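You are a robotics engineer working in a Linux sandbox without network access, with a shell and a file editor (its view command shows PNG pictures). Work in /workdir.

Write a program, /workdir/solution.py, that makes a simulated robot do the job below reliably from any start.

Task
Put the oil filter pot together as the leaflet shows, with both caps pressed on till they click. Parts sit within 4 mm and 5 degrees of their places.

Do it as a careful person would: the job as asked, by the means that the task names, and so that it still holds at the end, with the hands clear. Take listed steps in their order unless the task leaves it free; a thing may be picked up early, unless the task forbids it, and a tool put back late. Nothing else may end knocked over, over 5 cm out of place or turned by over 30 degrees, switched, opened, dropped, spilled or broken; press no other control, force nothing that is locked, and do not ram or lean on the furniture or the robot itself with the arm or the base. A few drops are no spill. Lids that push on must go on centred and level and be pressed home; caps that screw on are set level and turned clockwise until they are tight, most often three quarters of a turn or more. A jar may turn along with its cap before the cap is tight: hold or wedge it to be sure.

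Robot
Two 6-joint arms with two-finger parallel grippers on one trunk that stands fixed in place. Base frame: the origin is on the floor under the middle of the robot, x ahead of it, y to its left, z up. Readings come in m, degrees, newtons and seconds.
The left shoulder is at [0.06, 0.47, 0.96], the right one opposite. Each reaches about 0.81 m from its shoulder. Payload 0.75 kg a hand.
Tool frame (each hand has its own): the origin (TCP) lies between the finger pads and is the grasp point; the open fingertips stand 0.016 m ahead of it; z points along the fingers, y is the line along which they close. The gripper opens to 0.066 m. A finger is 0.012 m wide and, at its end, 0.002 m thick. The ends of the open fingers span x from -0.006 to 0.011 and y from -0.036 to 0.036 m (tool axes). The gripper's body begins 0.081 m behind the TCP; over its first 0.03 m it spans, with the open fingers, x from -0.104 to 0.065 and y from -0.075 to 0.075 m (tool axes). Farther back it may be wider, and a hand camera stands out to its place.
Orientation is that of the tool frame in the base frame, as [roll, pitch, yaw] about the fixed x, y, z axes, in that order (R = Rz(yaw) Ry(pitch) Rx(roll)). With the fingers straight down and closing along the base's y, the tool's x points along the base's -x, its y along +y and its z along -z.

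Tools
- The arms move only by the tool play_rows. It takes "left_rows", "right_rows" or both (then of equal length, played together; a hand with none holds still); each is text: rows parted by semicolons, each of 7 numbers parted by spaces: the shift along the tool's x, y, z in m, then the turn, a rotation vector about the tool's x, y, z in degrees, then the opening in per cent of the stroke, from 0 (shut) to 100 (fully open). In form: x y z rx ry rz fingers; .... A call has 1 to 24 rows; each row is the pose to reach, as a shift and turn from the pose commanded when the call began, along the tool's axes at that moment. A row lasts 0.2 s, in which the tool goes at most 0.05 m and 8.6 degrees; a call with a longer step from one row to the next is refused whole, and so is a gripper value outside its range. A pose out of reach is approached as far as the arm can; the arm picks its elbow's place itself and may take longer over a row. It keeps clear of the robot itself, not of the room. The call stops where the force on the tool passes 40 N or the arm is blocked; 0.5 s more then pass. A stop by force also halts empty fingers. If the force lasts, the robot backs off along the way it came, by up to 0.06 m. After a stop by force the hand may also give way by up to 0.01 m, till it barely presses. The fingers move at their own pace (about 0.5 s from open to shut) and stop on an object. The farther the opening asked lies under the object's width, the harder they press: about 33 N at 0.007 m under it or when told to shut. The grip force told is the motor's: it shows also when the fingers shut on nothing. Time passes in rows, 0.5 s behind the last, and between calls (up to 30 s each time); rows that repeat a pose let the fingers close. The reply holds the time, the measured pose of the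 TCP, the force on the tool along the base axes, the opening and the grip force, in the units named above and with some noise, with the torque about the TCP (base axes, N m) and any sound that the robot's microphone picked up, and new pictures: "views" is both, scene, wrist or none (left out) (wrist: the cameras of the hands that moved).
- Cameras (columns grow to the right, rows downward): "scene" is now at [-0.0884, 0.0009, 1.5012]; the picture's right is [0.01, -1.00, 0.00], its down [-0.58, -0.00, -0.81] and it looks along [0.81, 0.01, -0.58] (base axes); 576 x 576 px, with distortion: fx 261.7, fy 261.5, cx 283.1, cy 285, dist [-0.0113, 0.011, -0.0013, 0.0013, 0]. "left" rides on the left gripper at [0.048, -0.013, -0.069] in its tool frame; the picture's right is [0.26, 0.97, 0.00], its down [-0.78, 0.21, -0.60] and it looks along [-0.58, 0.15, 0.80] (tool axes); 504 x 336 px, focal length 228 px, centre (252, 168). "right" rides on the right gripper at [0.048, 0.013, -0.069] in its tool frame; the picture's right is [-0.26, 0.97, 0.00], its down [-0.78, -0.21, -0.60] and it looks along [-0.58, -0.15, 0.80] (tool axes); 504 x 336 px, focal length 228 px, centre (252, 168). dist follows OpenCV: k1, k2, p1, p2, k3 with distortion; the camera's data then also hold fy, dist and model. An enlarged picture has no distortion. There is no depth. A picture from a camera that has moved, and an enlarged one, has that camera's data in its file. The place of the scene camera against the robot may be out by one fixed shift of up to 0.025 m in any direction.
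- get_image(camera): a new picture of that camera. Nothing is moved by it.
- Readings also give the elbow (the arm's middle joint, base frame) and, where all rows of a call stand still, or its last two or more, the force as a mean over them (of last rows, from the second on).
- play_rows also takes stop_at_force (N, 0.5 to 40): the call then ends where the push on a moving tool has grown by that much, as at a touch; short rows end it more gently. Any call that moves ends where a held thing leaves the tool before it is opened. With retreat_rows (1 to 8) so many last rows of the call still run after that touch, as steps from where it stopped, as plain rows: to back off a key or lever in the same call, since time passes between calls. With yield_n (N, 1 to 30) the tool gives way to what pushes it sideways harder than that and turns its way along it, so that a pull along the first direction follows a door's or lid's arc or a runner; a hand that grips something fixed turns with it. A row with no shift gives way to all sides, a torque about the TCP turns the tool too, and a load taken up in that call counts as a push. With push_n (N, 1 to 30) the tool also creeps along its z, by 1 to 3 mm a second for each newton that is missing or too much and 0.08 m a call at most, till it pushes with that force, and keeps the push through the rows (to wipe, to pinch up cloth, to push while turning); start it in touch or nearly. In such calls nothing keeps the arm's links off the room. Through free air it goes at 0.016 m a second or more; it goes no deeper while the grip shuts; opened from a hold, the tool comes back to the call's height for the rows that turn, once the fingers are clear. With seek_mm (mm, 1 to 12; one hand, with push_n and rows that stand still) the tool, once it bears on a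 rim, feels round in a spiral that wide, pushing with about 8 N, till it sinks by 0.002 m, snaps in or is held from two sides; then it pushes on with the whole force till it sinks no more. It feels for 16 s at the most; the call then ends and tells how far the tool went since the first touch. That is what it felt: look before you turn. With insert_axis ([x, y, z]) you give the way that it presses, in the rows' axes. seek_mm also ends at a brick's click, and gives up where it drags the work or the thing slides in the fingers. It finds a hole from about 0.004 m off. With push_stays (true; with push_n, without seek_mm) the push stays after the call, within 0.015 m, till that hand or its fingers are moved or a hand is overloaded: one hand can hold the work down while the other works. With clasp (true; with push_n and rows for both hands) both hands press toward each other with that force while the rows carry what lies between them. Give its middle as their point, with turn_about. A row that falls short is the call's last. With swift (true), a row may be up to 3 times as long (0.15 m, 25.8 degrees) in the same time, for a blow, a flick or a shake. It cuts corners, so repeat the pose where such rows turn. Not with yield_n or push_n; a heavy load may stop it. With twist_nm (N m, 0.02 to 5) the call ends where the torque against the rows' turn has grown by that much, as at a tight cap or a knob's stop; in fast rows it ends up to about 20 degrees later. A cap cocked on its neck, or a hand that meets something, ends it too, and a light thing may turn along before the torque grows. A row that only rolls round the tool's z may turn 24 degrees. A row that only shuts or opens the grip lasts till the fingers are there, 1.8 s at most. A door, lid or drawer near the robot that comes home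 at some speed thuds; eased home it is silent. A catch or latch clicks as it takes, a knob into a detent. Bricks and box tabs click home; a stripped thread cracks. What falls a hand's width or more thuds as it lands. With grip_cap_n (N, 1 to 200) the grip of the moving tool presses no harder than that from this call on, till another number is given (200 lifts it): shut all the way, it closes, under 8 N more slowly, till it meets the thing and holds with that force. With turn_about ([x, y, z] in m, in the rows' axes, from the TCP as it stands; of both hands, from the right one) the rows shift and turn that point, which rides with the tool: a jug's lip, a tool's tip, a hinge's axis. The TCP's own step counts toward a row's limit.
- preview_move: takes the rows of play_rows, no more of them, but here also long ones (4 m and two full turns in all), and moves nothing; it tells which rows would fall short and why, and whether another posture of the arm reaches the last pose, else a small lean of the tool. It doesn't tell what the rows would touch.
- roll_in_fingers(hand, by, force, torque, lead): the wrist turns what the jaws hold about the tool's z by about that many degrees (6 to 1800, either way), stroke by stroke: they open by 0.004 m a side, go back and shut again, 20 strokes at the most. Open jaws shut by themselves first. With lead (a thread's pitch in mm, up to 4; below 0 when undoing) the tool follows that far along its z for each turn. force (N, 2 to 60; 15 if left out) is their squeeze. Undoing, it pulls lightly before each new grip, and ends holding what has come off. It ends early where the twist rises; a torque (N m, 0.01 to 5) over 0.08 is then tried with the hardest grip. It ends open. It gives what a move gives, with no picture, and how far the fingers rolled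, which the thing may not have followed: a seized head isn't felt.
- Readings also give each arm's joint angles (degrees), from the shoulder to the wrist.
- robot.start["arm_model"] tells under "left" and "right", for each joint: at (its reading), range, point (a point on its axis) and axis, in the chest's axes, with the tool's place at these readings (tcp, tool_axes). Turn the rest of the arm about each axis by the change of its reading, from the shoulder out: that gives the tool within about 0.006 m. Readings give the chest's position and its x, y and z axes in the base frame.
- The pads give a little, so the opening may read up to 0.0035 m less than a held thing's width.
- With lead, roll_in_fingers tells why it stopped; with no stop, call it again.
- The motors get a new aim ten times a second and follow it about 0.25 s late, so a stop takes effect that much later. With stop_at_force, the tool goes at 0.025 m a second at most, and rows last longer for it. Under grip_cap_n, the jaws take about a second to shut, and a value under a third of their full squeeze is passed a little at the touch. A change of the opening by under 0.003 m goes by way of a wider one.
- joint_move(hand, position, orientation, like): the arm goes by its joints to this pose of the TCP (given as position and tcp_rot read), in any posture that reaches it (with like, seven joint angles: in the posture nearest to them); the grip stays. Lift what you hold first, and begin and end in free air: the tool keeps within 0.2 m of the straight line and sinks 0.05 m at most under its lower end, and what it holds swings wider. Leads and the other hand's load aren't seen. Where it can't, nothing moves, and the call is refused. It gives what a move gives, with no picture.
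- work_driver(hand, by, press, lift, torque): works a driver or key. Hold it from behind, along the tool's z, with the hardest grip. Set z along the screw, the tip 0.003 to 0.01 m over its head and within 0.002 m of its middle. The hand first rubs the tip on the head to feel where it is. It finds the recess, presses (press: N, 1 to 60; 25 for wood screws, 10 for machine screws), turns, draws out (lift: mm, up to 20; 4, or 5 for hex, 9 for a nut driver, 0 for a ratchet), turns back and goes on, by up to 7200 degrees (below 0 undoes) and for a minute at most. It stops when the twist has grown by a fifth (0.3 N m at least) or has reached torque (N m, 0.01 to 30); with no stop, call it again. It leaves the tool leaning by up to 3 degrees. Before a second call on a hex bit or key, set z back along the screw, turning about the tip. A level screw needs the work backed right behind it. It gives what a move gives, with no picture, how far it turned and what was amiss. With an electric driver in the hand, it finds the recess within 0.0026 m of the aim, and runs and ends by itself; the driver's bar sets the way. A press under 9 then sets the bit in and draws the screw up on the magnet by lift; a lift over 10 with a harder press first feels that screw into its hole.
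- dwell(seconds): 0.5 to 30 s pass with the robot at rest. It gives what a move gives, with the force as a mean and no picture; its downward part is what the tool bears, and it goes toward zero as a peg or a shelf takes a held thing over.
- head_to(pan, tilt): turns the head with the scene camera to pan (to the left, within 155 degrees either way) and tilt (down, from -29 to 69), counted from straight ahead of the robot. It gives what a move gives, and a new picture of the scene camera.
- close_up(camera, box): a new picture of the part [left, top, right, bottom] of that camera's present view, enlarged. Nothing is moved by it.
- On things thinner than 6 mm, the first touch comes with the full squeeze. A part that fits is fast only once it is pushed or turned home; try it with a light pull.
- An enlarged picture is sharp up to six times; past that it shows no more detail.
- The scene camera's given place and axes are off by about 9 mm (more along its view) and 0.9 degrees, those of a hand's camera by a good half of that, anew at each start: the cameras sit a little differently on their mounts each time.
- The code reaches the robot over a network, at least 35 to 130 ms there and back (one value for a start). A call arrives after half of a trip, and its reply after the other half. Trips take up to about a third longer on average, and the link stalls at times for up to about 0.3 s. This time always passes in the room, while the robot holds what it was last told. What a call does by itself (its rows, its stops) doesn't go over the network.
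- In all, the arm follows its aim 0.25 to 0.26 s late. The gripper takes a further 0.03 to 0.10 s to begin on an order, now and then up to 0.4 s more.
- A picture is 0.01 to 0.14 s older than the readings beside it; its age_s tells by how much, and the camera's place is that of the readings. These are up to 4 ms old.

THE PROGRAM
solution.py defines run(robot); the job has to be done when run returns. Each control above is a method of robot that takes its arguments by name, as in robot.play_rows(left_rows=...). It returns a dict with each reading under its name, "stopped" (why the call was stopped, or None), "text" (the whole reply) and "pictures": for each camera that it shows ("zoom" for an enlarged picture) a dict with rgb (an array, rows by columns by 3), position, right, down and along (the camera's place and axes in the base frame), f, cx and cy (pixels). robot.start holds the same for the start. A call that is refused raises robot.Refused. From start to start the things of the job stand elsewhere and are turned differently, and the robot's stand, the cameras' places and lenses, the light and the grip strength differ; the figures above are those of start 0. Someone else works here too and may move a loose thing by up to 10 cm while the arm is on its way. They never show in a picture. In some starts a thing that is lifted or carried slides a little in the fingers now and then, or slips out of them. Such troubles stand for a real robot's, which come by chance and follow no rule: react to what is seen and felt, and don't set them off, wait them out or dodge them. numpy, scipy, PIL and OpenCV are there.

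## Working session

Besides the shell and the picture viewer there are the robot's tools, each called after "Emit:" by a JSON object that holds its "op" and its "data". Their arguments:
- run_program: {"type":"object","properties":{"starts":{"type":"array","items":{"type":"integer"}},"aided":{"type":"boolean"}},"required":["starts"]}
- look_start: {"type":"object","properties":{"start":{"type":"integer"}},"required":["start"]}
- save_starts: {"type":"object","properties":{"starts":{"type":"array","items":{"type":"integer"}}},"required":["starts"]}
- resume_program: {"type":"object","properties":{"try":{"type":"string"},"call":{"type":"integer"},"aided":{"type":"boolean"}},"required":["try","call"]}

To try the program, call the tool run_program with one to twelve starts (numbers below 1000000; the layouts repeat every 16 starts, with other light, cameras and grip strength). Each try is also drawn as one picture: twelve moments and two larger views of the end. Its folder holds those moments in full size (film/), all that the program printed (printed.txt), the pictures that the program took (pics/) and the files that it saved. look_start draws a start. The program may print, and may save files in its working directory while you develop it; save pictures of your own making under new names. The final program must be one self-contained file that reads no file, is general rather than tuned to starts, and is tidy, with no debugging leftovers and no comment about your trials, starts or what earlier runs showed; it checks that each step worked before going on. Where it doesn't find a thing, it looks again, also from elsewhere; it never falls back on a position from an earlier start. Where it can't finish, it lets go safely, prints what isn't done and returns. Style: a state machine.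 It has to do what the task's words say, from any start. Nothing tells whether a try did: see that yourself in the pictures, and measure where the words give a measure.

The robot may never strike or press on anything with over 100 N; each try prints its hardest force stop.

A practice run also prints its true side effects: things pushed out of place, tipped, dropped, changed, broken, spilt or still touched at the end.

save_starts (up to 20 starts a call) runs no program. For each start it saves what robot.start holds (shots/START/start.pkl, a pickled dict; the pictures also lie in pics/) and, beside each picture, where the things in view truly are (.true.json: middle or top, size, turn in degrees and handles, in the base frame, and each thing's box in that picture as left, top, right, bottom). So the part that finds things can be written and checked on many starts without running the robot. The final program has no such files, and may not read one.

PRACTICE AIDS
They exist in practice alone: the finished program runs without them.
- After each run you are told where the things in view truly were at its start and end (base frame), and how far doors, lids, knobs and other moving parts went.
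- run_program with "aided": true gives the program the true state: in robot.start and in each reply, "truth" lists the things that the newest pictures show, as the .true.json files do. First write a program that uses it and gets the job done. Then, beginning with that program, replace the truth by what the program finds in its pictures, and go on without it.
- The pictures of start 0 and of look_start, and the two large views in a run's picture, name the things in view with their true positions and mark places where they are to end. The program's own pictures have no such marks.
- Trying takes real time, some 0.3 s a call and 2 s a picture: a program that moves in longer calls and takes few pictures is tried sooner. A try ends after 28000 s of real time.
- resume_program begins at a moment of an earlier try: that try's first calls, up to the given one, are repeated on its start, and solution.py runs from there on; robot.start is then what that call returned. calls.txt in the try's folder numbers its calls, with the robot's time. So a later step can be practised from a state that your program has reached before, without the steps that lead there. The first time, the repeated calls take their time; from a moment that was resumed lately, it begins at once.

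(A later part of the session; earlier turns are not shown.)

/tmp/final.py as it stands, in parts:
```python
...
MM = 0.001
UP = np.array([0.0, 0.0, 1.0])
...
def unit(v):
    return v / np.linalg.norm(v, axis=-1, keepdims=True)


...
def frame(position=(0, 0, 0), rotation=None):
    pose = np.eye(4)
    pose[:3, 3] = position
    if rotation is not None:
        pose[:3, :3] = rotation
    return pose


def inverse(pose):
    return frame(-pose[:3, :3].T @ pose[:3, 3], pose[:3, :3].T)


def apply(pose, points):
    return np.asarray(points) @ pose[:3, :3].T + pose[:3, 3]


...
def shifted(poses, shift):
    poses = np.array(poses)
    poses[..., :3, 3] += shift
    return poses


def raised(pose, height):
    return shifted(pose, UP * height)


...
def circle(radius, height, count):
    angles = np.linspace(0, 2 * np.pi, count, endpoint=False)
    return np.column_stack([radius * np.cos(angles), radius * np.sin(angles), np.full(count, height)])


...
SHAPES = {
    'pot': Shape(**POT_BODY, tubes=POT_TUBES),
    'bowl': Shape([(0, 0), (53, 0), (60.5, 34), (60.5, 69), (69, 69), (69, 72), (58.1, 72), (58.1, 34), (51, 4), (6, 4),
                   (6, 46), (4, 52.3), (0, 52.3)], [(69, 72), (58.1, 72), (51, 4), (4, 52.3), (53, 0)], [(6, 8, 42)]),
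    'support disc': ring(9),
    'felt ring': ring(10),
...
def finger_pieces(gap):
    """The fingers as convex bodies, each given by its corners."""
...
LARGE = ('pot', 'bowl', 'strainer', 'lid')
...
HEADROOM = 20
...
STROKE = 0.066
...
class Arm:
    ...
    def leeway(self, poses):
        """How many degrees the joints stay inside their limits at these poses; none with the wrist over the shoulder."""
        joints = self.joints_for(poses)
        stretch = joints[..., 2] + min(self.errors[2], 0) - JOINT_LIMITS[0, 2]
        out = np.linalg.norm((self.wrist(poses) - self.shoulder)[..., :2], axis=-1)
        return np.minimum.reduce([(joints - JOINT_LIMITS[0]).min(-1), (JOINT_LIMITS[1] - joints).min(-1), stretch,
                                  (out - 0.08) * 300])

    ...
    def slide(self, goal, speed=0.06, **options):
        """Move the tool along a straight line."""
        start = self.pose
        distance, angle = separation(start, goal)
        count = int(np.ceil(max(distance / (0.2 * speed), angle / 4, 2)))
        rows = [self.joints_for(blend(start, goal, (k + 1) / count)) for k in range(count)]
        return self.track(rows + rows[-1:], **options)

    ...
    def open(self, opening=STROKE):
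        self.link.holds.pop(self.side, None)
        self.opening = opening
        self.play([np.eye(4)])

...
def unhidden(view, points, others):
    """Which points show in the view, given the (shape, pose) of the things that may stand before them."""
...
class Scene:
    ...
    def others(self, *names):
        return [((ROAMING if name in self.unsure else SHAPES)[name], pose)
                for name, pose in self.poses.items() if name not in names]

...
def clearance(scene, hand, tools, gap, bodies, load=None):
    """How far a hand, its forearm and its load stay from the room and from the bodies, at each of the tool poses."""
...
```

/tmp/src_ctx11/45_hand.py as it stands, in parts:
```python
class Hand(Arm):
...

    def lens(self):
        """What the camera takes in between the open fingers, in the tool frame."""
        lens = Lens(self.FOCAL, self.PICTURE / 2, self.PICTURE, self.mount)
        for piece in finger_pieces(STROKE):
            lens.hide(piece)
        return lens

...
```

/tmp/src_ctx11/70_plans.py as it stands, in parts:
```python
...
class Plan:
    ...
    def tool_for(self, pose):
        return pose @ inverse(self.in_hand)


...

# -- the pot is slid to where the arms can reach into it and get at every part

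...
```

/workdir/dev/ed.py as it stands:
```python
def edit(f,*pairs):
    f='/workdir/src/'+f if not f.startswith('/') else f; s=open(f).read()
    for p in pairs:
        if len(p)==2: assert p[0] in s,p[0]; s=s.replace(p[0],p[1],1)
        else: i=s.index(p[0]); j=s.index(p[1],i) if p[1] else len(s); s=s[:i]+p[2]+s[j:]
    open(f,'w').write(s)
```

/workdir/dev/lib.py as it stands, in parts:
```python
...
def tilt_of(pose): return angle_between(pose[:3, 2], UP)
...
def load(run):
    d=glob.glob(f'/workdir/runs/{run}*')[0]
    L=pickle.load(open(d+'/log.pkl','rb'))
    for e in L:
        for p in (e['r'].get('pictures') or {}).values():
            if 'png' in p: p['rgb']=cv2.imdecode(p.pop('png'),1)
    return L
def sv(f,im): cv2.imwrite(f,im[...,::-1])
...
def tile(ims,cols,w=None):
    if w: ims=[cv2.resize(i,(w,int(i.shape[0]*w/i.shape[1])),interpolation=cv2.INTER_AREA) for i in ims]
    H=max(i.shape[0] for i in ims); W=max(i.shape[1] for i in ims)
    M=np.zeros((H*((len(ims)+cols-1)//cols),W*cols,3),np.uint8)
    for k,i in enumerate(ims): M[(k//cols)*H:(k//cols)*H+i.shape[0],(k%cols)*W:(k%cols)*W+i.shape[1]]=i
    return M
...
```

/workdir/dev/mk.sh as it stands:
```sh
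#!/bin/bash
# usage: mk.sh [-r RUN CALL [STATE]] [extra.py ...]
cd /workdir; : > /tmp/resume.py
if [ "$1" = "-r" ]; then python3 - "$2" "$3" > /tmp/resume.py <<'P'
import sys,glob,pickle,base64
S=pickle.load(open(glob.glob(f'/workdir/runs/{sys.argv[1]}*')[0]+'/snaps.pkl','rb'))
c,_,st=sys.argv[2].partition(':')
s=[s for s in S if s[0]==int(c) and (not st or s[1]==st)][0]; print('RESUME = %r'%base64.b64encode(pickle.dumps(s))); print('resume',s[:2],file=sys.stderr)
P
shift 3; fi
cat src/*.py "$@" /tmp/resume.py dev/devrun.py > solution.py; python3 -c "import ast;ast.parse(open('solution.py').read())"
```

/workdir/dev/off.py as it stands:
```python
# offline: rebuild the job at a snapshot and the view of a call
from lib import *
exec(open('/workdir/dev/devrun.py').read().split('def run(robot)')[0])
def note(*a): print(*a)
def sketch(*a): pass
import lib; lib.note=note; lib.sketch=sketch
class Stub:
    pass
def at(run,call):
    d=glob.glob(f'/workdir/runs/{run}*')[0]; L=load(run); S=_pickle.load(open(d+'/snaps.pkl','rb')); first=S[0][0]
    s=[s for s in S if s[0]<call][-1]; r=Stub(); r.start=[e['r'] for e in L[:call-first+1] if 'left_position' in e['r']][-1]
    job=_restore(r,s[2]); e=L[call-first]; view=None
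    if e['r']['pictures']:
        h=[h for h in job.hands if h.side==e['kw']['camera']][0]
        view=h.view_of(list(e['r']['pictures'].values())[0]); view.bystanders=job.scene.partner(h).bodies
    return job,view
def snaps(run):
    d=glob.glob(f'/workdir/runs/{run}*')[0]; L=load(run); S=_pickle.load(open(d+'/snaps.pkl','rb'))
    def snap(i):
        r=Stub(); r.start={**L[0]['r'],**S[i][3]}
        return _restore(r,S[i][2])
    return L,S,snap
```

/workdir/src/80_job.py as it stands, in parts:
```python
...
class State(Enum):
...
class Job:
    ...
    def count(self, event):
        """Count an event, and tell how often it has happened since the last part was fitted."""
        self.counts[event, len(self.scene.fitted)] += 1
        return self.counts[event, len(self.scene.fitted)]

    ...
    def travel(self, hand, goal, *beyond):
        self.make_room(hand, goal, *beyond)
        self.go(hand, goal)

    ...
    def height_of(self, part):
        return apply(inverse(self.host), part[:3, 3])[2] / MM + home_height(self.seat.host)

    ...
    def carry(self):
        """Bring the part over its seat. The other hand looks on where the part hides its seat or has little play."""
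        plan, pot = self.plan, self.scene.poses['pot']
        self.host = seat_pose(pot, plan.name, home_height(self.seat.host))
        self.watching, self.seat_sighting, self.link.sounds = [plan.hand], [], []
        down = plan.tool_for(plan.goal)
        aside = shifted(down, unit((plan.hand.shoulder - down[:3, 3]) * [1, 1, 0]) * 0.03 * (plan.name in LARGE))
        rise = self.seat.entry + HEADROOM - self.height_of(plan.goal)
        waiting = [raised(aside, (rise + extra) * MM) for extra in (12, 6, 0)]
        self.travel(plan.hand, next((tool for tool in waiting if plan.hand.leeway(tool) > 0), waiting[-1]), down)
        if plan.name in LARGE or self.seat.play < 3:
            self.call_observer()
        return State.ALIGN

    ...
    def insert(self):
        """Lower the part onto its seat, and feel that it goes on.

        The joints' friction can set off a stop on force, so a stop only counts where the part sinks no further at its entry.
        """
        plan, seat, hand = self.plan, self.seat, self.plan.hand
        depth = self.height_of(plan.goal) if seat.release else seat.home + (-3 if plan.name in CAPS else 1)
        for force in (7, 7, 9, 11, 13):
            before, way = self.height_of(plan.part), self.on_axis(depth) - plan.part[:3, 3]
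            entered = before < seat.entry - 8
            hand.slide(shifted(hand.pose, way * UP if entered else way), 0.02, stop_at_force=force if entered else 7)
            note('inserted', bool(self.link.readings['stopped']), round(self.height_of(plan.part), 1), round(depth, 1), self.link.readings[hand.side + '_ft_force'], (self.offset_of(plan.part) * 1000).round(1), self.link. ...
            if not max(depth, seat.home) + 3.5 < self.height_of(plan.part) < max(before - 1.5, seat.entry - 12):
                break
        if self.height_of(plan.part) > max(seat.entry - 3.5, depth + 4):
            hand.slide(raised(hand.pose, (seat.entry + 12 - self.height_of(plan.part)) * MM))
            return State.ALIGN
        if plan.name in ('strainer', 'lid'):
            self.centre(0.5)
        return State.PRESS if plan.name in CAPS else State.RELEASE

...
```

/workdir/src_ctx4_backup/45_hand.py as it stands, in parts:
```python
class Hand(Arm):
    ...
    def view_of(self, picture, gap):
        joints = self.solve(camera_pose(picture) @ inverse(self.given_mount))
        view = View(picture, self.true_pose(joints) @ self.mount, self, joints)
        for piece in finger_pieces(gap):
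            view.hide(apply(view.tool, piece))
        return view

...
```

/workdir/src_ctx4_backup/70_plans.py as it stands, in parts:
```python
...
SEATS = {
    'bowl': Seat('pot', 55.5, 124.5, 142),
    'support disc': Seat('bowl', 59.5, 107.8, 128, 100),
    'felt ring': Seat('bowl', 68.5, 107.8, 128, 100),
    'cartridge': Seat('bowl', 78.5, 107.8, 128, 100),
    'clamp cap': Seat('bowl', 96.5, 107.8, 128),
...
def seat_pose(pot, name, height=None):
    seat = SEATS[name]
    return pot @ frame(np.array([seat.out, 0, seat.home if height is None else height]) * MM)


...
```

```bash
cd /workdir/dev; python3 - <<'E'
from ed import edit
edit('45_hand.py',
('''    def lens(self):
        """What the camera takes in between the open fingers, in the tool frame."""
''','''    def lens(self, gap=STROKE):
        """What the camera takes in between the fingers, in the tool frame."""
'''),
('for piece in finger_pieces(STROKE):\n            lens.hide','for piece in finger_pieces(gap):\n            lens.hide'))
edit('70_plans.py',
('''# -- the pot is slid to where''','''def waiting_pose(scene, plan):
    """The tool's pose with which a part comes over its seat. A large part is drawn in a little for the reach. The spout
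    cap stands so far aside that the hand's own camera sees the spout, whose distance one camera alone can't tell."""
    hand, seat, down = plan.hand, SEATS[plan.name], plan.tool_for(plan.goal)
    rise = (seat.entry + HEADROOM) * MM - (plan.goal - scene.poses['pot'])[2, 3]
    asides = [unit((hand.shoulder - down[:3, 3]) * [1, 1, 0]) * 0.03 * (plan.name in LARGE)]
    if seat.host == 'spout':
        asides += [*circle(0.015, 0, 8), *circle(0.03, 0, 8)]
    tools = np.array([raised(shifted(down, aside), rise + extra) for aside in asides for extra in (0.012, 0.006, 0)])
    merits = 4 * np.minimum(hand.leeway(tools), 0) - 0.004 * np.arange(len(tools))
    if seat.host == 'spout':
        lens, tip = hand.lens(hand.gap), apply(seat_pose(scene.poses['pot'], plan.name, seat.entry), circle(0.011, 0, 12))
        merits += [unhidden(lens, apply(inverse(tool), tip), [(SHAPES[plan.name], plan.in_hand)]).mean() for tool in tools]
        merits += 200 * np.minimum(clearance(scene, hand, tools, hand.gap, scene.others(plan.name), plan), 0.012)
    return tools[merits.argmax()]


# -- the pot is slid to where'''))
edit('80_job.py',
('''        down = plan.tool_for(plan.goal)
        aside = shifted(down''','''        if plan.name in LARGE or self.seat.play''','''        self.travel(plan.hand, waiting_pose(self.scene, plan), plan.tool_for(plan.goal))
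'''),
('''            hand.slide(raised(hand.pose, (seat.entry + 12 - self.height_of(plan.part)) * MM))
            return State.ALIGN
''','''            hand.slide(raised(hand.pose, (seat.entry + 12 - self.height_of(plan.part)) * MM))
            return State.ALIGN if self.count('blocked') % 2 else State.CARRY
'''))
E
cat > wait.py <<'E'
from off import *
for d in sorted(glob.glob('/workdir/runs/*')):
    r=os.path.basename(d)
    if r[:3]<'031' or r[:3] in('033','034','035'): continue
    L,S,snap=snaps(r)
    for i,s in enumerate(S):
        if s[1]=='CARRY':
            job=snap(i); p=job.plan; sc=job.scene; w=waiting_pose(sc,p); down=p.tool_for(p.goal); h=p.hand; seat=job.seat
            rise = (seat.entry + HEADROOM) * MM - (p.goal - sc.poses['pot'])[2, 3]; off=((w-down)[:3,3]-UP*rise)*1e3
            if p.name=='spout cap':
                tip=apply(seat_pose(sc.poses['pot'], p.name, seat.entry), circle(0.011, 0, 12))
                print(r,'lean',round(180-tilt_of(p.in_hand)),off.round(),unhidden(h.lens(h.gap), apply(inverse(w), tip), [(SHAPES[p.name], p.in_hand)]).mean().round(2),h.leeway(w).round(),(clearance(sc,h,[w],h.gap,sc.others(p.name),p)*1e3).round())
            elif off[2]<11: print(r,p.name,off.round(),h.leeway(w).round(1))
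E
export OMP_NUM_THREADS=1 OPENBLAS_NUM_THREADS=1; python3 wait.py
```

```text
031_start17 lean 20 [ 0.  0. 12.] 1.0 16.0 [29.]
031_start18 lean 0 [ 0. 15. 12.] 1.0 22.0 [31.]
031_start20 lean 20 [21. 21.  0.] 1.0 22.0 [25.]
031_start21 lean 0 [ 0. 15. 12.] 1.0 17.0 [31.]
032_start43 lean 0 [11. 11. 12.] 1.0 20.0 [31.]
032_start43 lean 0 [11. 11. 12.] 1.0 19.0 [31.]
036_start22 lean 0 [11. 11. 12.] 1.0 11.0 [31.]
036_start24 lean 15 [ 0.  0. 12.] 1.0 30.0 [29.]
036_start28 lean 35 [ 0.  0. 12.] 1.0 14.0 [30.]
036_start31 lean 10 [21. 21. 12.] 1.0 27.0 [35.]
036_start31 lean 10 [21. 21. 12.] 1.0 26.0 [35.]
036_start32 lean 25 [ 0.  0. 12.] 1.0 15.0 [29.]
036_start35 lean 10 [21. 21. 12.] 1.0 19.0 [35.]
036_start39 lean 30 [-30.   0.  12.] 1.0 44.0 [35.]
036_start42 lean 30 [-21.  21.   6.] 1.0 29.0 [30.]
```

```bash
cd /workdir; dev/mk.sh -r 036_start39 247:CARRY
```

```text
resume (247, 'CARRY')
```

Emit:
{"op": "resume_program", "data": {"try": "036_start39", "call": 247}}

```text
start 39: the program ran to its end; ended at 505 s after 28 calls; force stops 0; side effects: none; picture: runs/037_start39/film.png
truly, at the start (base frame, m): oil filter pot middle [0.483, 0.007, 0.988], turned 44.0 degrees; filter bowl middle [0.562, 0.39, 0.962], turned 1.0 degrees; support disc middle [0.428, 0.384, 0.93], turned -16.0 degrees; felt filter ring middle [0.546, 0.272, 0.931], turned -173.0 degrees; charcoal cartridge middle [0.426, 0.277, 0.935], turned 20.0 degrees; mesh strainer middle [0.508, -0.219, 0.941], turned -90.0 degrees; oil pot lid middle [0.492, -0.403, 0.951], turned -14.0 degrees; clamp cap middle [0.442, 0.189, 0.933], turned -170.0 degrees; spout cap middle [0.507, 0.17, 0.935], turned -163.0 degrees; oil pot leaflet middle [0.51, -0.742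, 1.047], turned -89.0 degrees; oil pot board middle [0.509, -0.001, 0.92], turned -90.0 degrees
truly, at the end (base frame, m): oil filter pot middle [0.475, 0.083, 0.988], turned -3.0 degrees; filter bowl middle [0.472, 0.082, 1.018], turned -45.0 degrees; support disc middle [0.472, 0.082, 0.99], turned 71.0 degrees; felt filter ring middle [0.473, 0.081, 1.0], turned 125.0 degrees; charcoal cartridge middle [0.473, 0.082, 1.014], turned 27.0 degrees; mesh strainer middle [0.472, 0.082, 1.055], turned -39.0 degrees; oil pot lid middle [0.471, 0.083, 1.075], turned -70.0 degrees; clamp cap middle [0.472, 0.082, 1.031], turned -164.0 degrees; spout cap middle [0.369, 0.089, 1.038], turned -57.0 degrees
truly, parts that move: utensil drawer slides from 0 (shut) to 380 (open) mm: 0 at the start, 0 to 0 on the way, 0 at the end; middle drawer slides from 0 (shut) to 380 (open) mm: 0 at the start, 0 to 0 on the way, 0 at the end
Done: all parts are in place, and both caps have clicked.
```

```bash
cd /workdir; cut -c1-170 runs/037_start39/notes.txt | head -70
```

```text
247 == CARRY 0s cpu 1
247 go left 2 2
250 face right True
250 go right 1 21
251 == ALIGN 36s cpu 3
252    left spout cap sup 0.76 0.64 seen 0.71 [-0.2 -0.7 -0.9 -0.6  1.1]
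252    left spout sup 0.85 0.75 seen 1.00 [ 1.  -2.1  1.   0.2  0.1]
253    right spout cap sup 0.81 0.72 seen 0.37 [1.2 0.9 2.  0.7 1.3]
253    right spout sup 0.81 0.79 seen 0.94 [ 3.2  4.3 -1.1  0.4  0.2]
253 measured [0, 1, 0, 1] [33.9 -0.7  0. ] 150.5 0.3
256 nudged [-0.8  0.2 -0. ] 121.8
257 nudged [-0.7  0.1 -0. ] 121.6
258 nudged [ 0.4 -0.3  0. ] 120.5
259    left spout cap sup 0.77 0.67 seen 0.75 [ 0.2  0.   0.5 -0.  -0.8]
259    left spout sup 0.00 0.00 seen 0.00 [0. 0. 0. 0. 0.]
260    right spout cap sup 0.85 0.76 seen 0.32 [ 1.8  5.6  0.3  0.8 -0.4]
260    right spout sup 0.92 0.91 seen 0.27 [ 2.5  7.8 -0.1  0.4 -0.1]
260 measured [0, 0, 1] [0.9 0.5 0. ] 120.7 0.8
261 nudged [0.9 0.4 0. ] 120.4
262 nudged [-0.1 -0.4  0. ] 120.9
263    left spout cap sup 0.67 0.61 seen 0.74 [ 0.2 -0.1  0.6 -0.1 -0.4]
263    left spout sup 0.00 0.00 seen 0.00 [0. 0. 0. 0. 0.]
264    right spout cap sup 0.86 0.71 seen 0.32 [1.7 5.1 0.  0.7 0.2]
264    right spout sup 0.90 0.90 seen 0.27 [ 1.3  7.2 -0.6  0.6  0.2]
264 measured [0, 0, 1] [-0.1  0.3 -0. ] 121.3 1.0
264 == INSERT 65s cpu 5
265 inserted False 105.0 99 [-1.7, 0.2, 6.7] [-0.1  2.3 -0. ] False
265 == PRESS 70s cpu 5
266 HEARD snap
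266 push 9 103.9 [-3.1, 0.8, 10.4] [ 0.3  2.4 -0. ] True
267 eased 103.9 [-2.3, 1.1, 7.9] True
267 == RELEASE 92s cpu 5
269 == INSPECT 96s cpu 5
271    left spout cap sup 0.89 0.87 seen 1.00 [-0.2 -2.1  2.6 -1.  -0.4]
271    left spout sup 0.00 0.00 seen 0.00 [0. 0. 0. 0. 0.]
272    right spout cap sup 0.98 0.97 seen 0.27 [ 1.4  4.9 -0.9  1.   0.1]
272    right spout sup 0.00 0.00 seen 0.00 [ 1.6  7.  -3.6  0.   0. ]
272 measured [0, 0, 1] [ 0.4  2.4 -0. ] 104.1 0.9
272 SITS spout cap True True
272 == CHOOSE 101s cpu 6
272 == WITHDRAW 101s cpu 6
272 go left 1 8
274 go right 1 21
275 END None
```

```bash
cd /workdir; ls runs/036_start24; awk '/PLAN strainer/{f=1} /PLAN spout/{f=0} f' runs/036_start24/notes.txt | cut -c1-150; grep -B12 "SITS bowl" runs/036_start24/notes.txt | cut -c1-150
```

```text
calls.txt
film
film.png
log.pkl
notes.txt
pics
printed.txt
sketches.pkl
snaps.pkl
solution.py
154 PLAN strainer right True 3.9 lean 35 [ 415.   38. 1039.]
154 == APPROACH 661s cpu 94
154 go right 1 21
156 closely right strainer [-0.4  0.8 -0.1  0.1  0.1]
156 == GRASP 668s cpu 94
162 down False [ 0.8 -1.3 -0.8] 0.0129 True
162 lift [12. 29.]
163 == CARRY 686s cpu 94
163 go left 2 3
165 go right 3 6
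166 face left True
166 go left 1 21
167 == ALIGN 713s cpu 95
168    right strainer sup 0.87 0.82 seen 0.56 [ 0.5 -0.  -0.3 -0.  -0. ]
168    right bowl sup 0.00 0.00 seen 0.00 [0. 0. 0. 0. 0.]
169    left strainer sup 0.75 0.72 seen 0.82 [-0.6 -1.   0.6 -0.5  0.1]
169    left bowl sup 0.79 0.78 seen 0.49 [ 1.7 -2.7  0.7 -0.5  0.3]
169 measured [0, 0, 1] [20.5 20.4 -0.1] 152.8 0.8
172    right strainer sup 0.87 0.80 seen 0.56 [ 0.1  0.1 -0.  -0.   0. ]
172    right bowl sup 0.00 0.00 seen 0.00 [0. 0. 0. 0. 0.]
173    left strainer sup 0.80 0.75 seen 0.81 [-0.8 -0.9  0.7 -0.6  0.2]
173    left bowl sup 0.85 0.67 seen 0.27 [-0.9  2.1  2.7 -0.  -0.1]
173 measured [0, 0, 1] [-1.2  1.5  0. ] 127.4 0.8
173 == INSERT 727s cpu 97
174 inserted False 115.1 115 [6.1, 8.7, 1.8] [-0.5  1.8  0. ] False
175 nudged [-0.7  1.2  0. ] 115.0
176 nudged [-0.4  0.7  0. ] 119.2
177 nudged [-0.5  0.4  0. ] 119.7
178 nudged [-0.3  0.1  0. ] 120.2
178 == RELEASE 744s cpu 97
180 == INSPECT 749s cpu 97
182    right strainer sup 0.86 0.84 seen 0.71 [-0.  -0.5 -1.2 -0.  -0. ]
182    right bowl sup 0.00 0.00 seen 0.00 [0. 0. 0. 0. 0.]
183    left strainer sup 0.85 0.84 seen 0.98 [-1.1 -0.7 -0.5 -0.4  0.2]
183    left bowl sup 0.00 0.00 seen 0.00 [-1.  -0.2  0.7  0.   0. ]
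183 measured [0, 0, 1] [0.1 0.3 0. ] 112.4 0.2
183 SITS strainer True False
183 == CHOOSE 753s cpu 98
183 PLAN lid right True 4.7 lean 40 [ 418.   40. 1049.]
183 == APPROACH 753s cpu 98
183 go right 1 9
185 closely right lid [ 0.8 -0.5 -1.   0.1  0.2]
185 == GRASP 761s cpu 99
190 down False [ 0.1 -0.1 -0.4] 0.0289 True
190 lift [11. 28.]
191 == CARRY 774s cpu 99
191 go right 2 5
192 face left True
192 go left 1 21
193 == ALIGN 784s cpu 99
194    right lid sup 0.63 0.60 seen 0.54 [ 0.4 -0.7 -0.4  0.3 -0.2]
194    right strainer sup 0.00 0.00 seen 0.00 [0. 0. 0. 0. 0.]
195    left lid sup 0.66 0.60 seen 0.90 [-0.8 -0.6  1.2 -0.4 -0.1]
195    left strainer sup 0.85 0.79 seen 0.48 [-1.8 -0.4  3.6 -1.3  0.8]
195 measured [0, 0, 1] [16.8 24.1 -0.4] 149.2 1.4
198 nudged [ 0.2 -0.2  0. ] 129.7
199    right lid sup 0.59 0.54 seen 0.54 [ 0.1  0.6  0.2 -0.2  0.1]
199    right strainer sup 0.00 0.00 seen 0.00 [0. 0. 0. 0. 0.]
200    left lid sup 0.69 0.63 seen 0.88 [-1.2  0.7  2.2 -0.4 -0. ]
200    left strainer sup 0.00 0.00 seen 0.00 [-0.  -2.4 -5.5 -0.9 -1.3]
200 measured [0, 0, 1] [ 0.2 -0.9  0. ] 130.6 0.6
201 nudged [ 0.5  0.2 -0. ] 129.6
202 nudged [-0.5  1.  -0. ] 130.1
203 nudged [ 0.2  1.1 -0. ] 131.6
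204 nudged [ 0.   0.6 -0. ] 134.5
205 nudged [ 0.   0.6 -0. ] 134.9
206 nudged [-0.6  0.   0. ] 135.6
207    right lid sup 0.62 0.38 seen 0.59 [ 2.2  1.7  0.3 -1.2  1.5]
207    right strainer sup 0.00 0.00 seen 0.00 [0. 0. 0. 0. 0.]
208    left lid sup 0.71 0.67 seen 0.88 [-1.1  0.1  1.9 -0.5 -0.2]
208    left strainer sup 0.84 0.73 seen 0.16 [-0.5  0.9  1.6  1.2 -1. ]
208 measured [0, 0, 1] [-0.9 -0.1  0. ] 135.7 0.7
208 == INSERT 817s cpu 103
209 inserted False 122.7 124.4 [6.5, 8.5, 2.3] [-1.5 -1.4  0.1] False
210 nudged [ 0.1  0.3 -0. ] 122.0
210 == RELEASE 828s cpu 103
212 == INSPECT 832s cpu 103
214    right lid sup 0.59 0.54 seen 0.30 [-4.8 -3.7 -1.5 -2.4  4. ]
214    right strainer sup 0.81 0.74 seen 0.23 [2.2 1.5 0.3 0.2 0.4]
215    left lid sup 0.69 0.64 seen 0.95 [-3.2 -1.7 -0.1  1.2 -1.2]
215    left strainer sup 0.65 0.43 seen 0.18 [-3.5 -0.6  1.5  0.4  1.2]
215 measured [0, 1, 0, 1] [ 1.4  2.5 -0.1] 119.2 2.0
215 SITS lid True False
215 == CHOOSE 836s cpu 105
59    right bowl sup 0.65 0.60 seen 0.76 [ 4.  -2.3 -0.6  0.1  0.5]
59    right pot sup 0.81 0.72 seen 0.64 [ 2.9 -2.8 -0.7 -0.2  0.4]
59 measured [0, 0, 1] [-1.6  0.2 -0. ] 132.0 0.1
59 == INSERT 353s cpu 72
60 inserted False 56.2 56.5 [3.0, -3.3, -1.0] [-0.8 -0.2  0. ] False
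60 == RELEASE 359s cpu 72
62 == INSPECT 363s cpu 72
64    left bowl sup 0.78 0.71 seen 0.57 [ 0.7 -0.6  0.9  0.2 -0.1]
64    left pot sup 0.00 0.00 seen 0.00 [0. 0. 0. 0. 0.]
65    right bowl sup 0.84 0.82 seen 0.82 [ 5.  -0.4 -0.8  1.1  0.2]
65    right pot sup 0.81 0.67 seen 0.27 [ 3.2 -1.6 -1.9  0.4  0.2]
65 measured [0, 0, 1] [-1.5 -1.4  0. ] 57.0 0.5
65 SITS bowl True False
```

```bash
cd /workdir/dev; export OMP_NUM_THREADS=1 OPENBLAS_NUM_THREADS=1; python3 - <<'E'
from off import *
import re
ims=[]
for d in sorted(glob.glob('/workdir/runs/036*')):
    r=os.path.basename(d); T=open(d+'/notes.txt').read(); L=load(r); c=int(re.findall(r'(\d+) SITS lid True',T)[-1])
    for k in (c-1,c):
        if L[k]['r']['pictures']: ims.append(list(L[k]['r']['pictures'].values())[0]['rgb'])
sv('/tmp/a.png',tile(ims,4,400))
E
```

```text
(no output)
```

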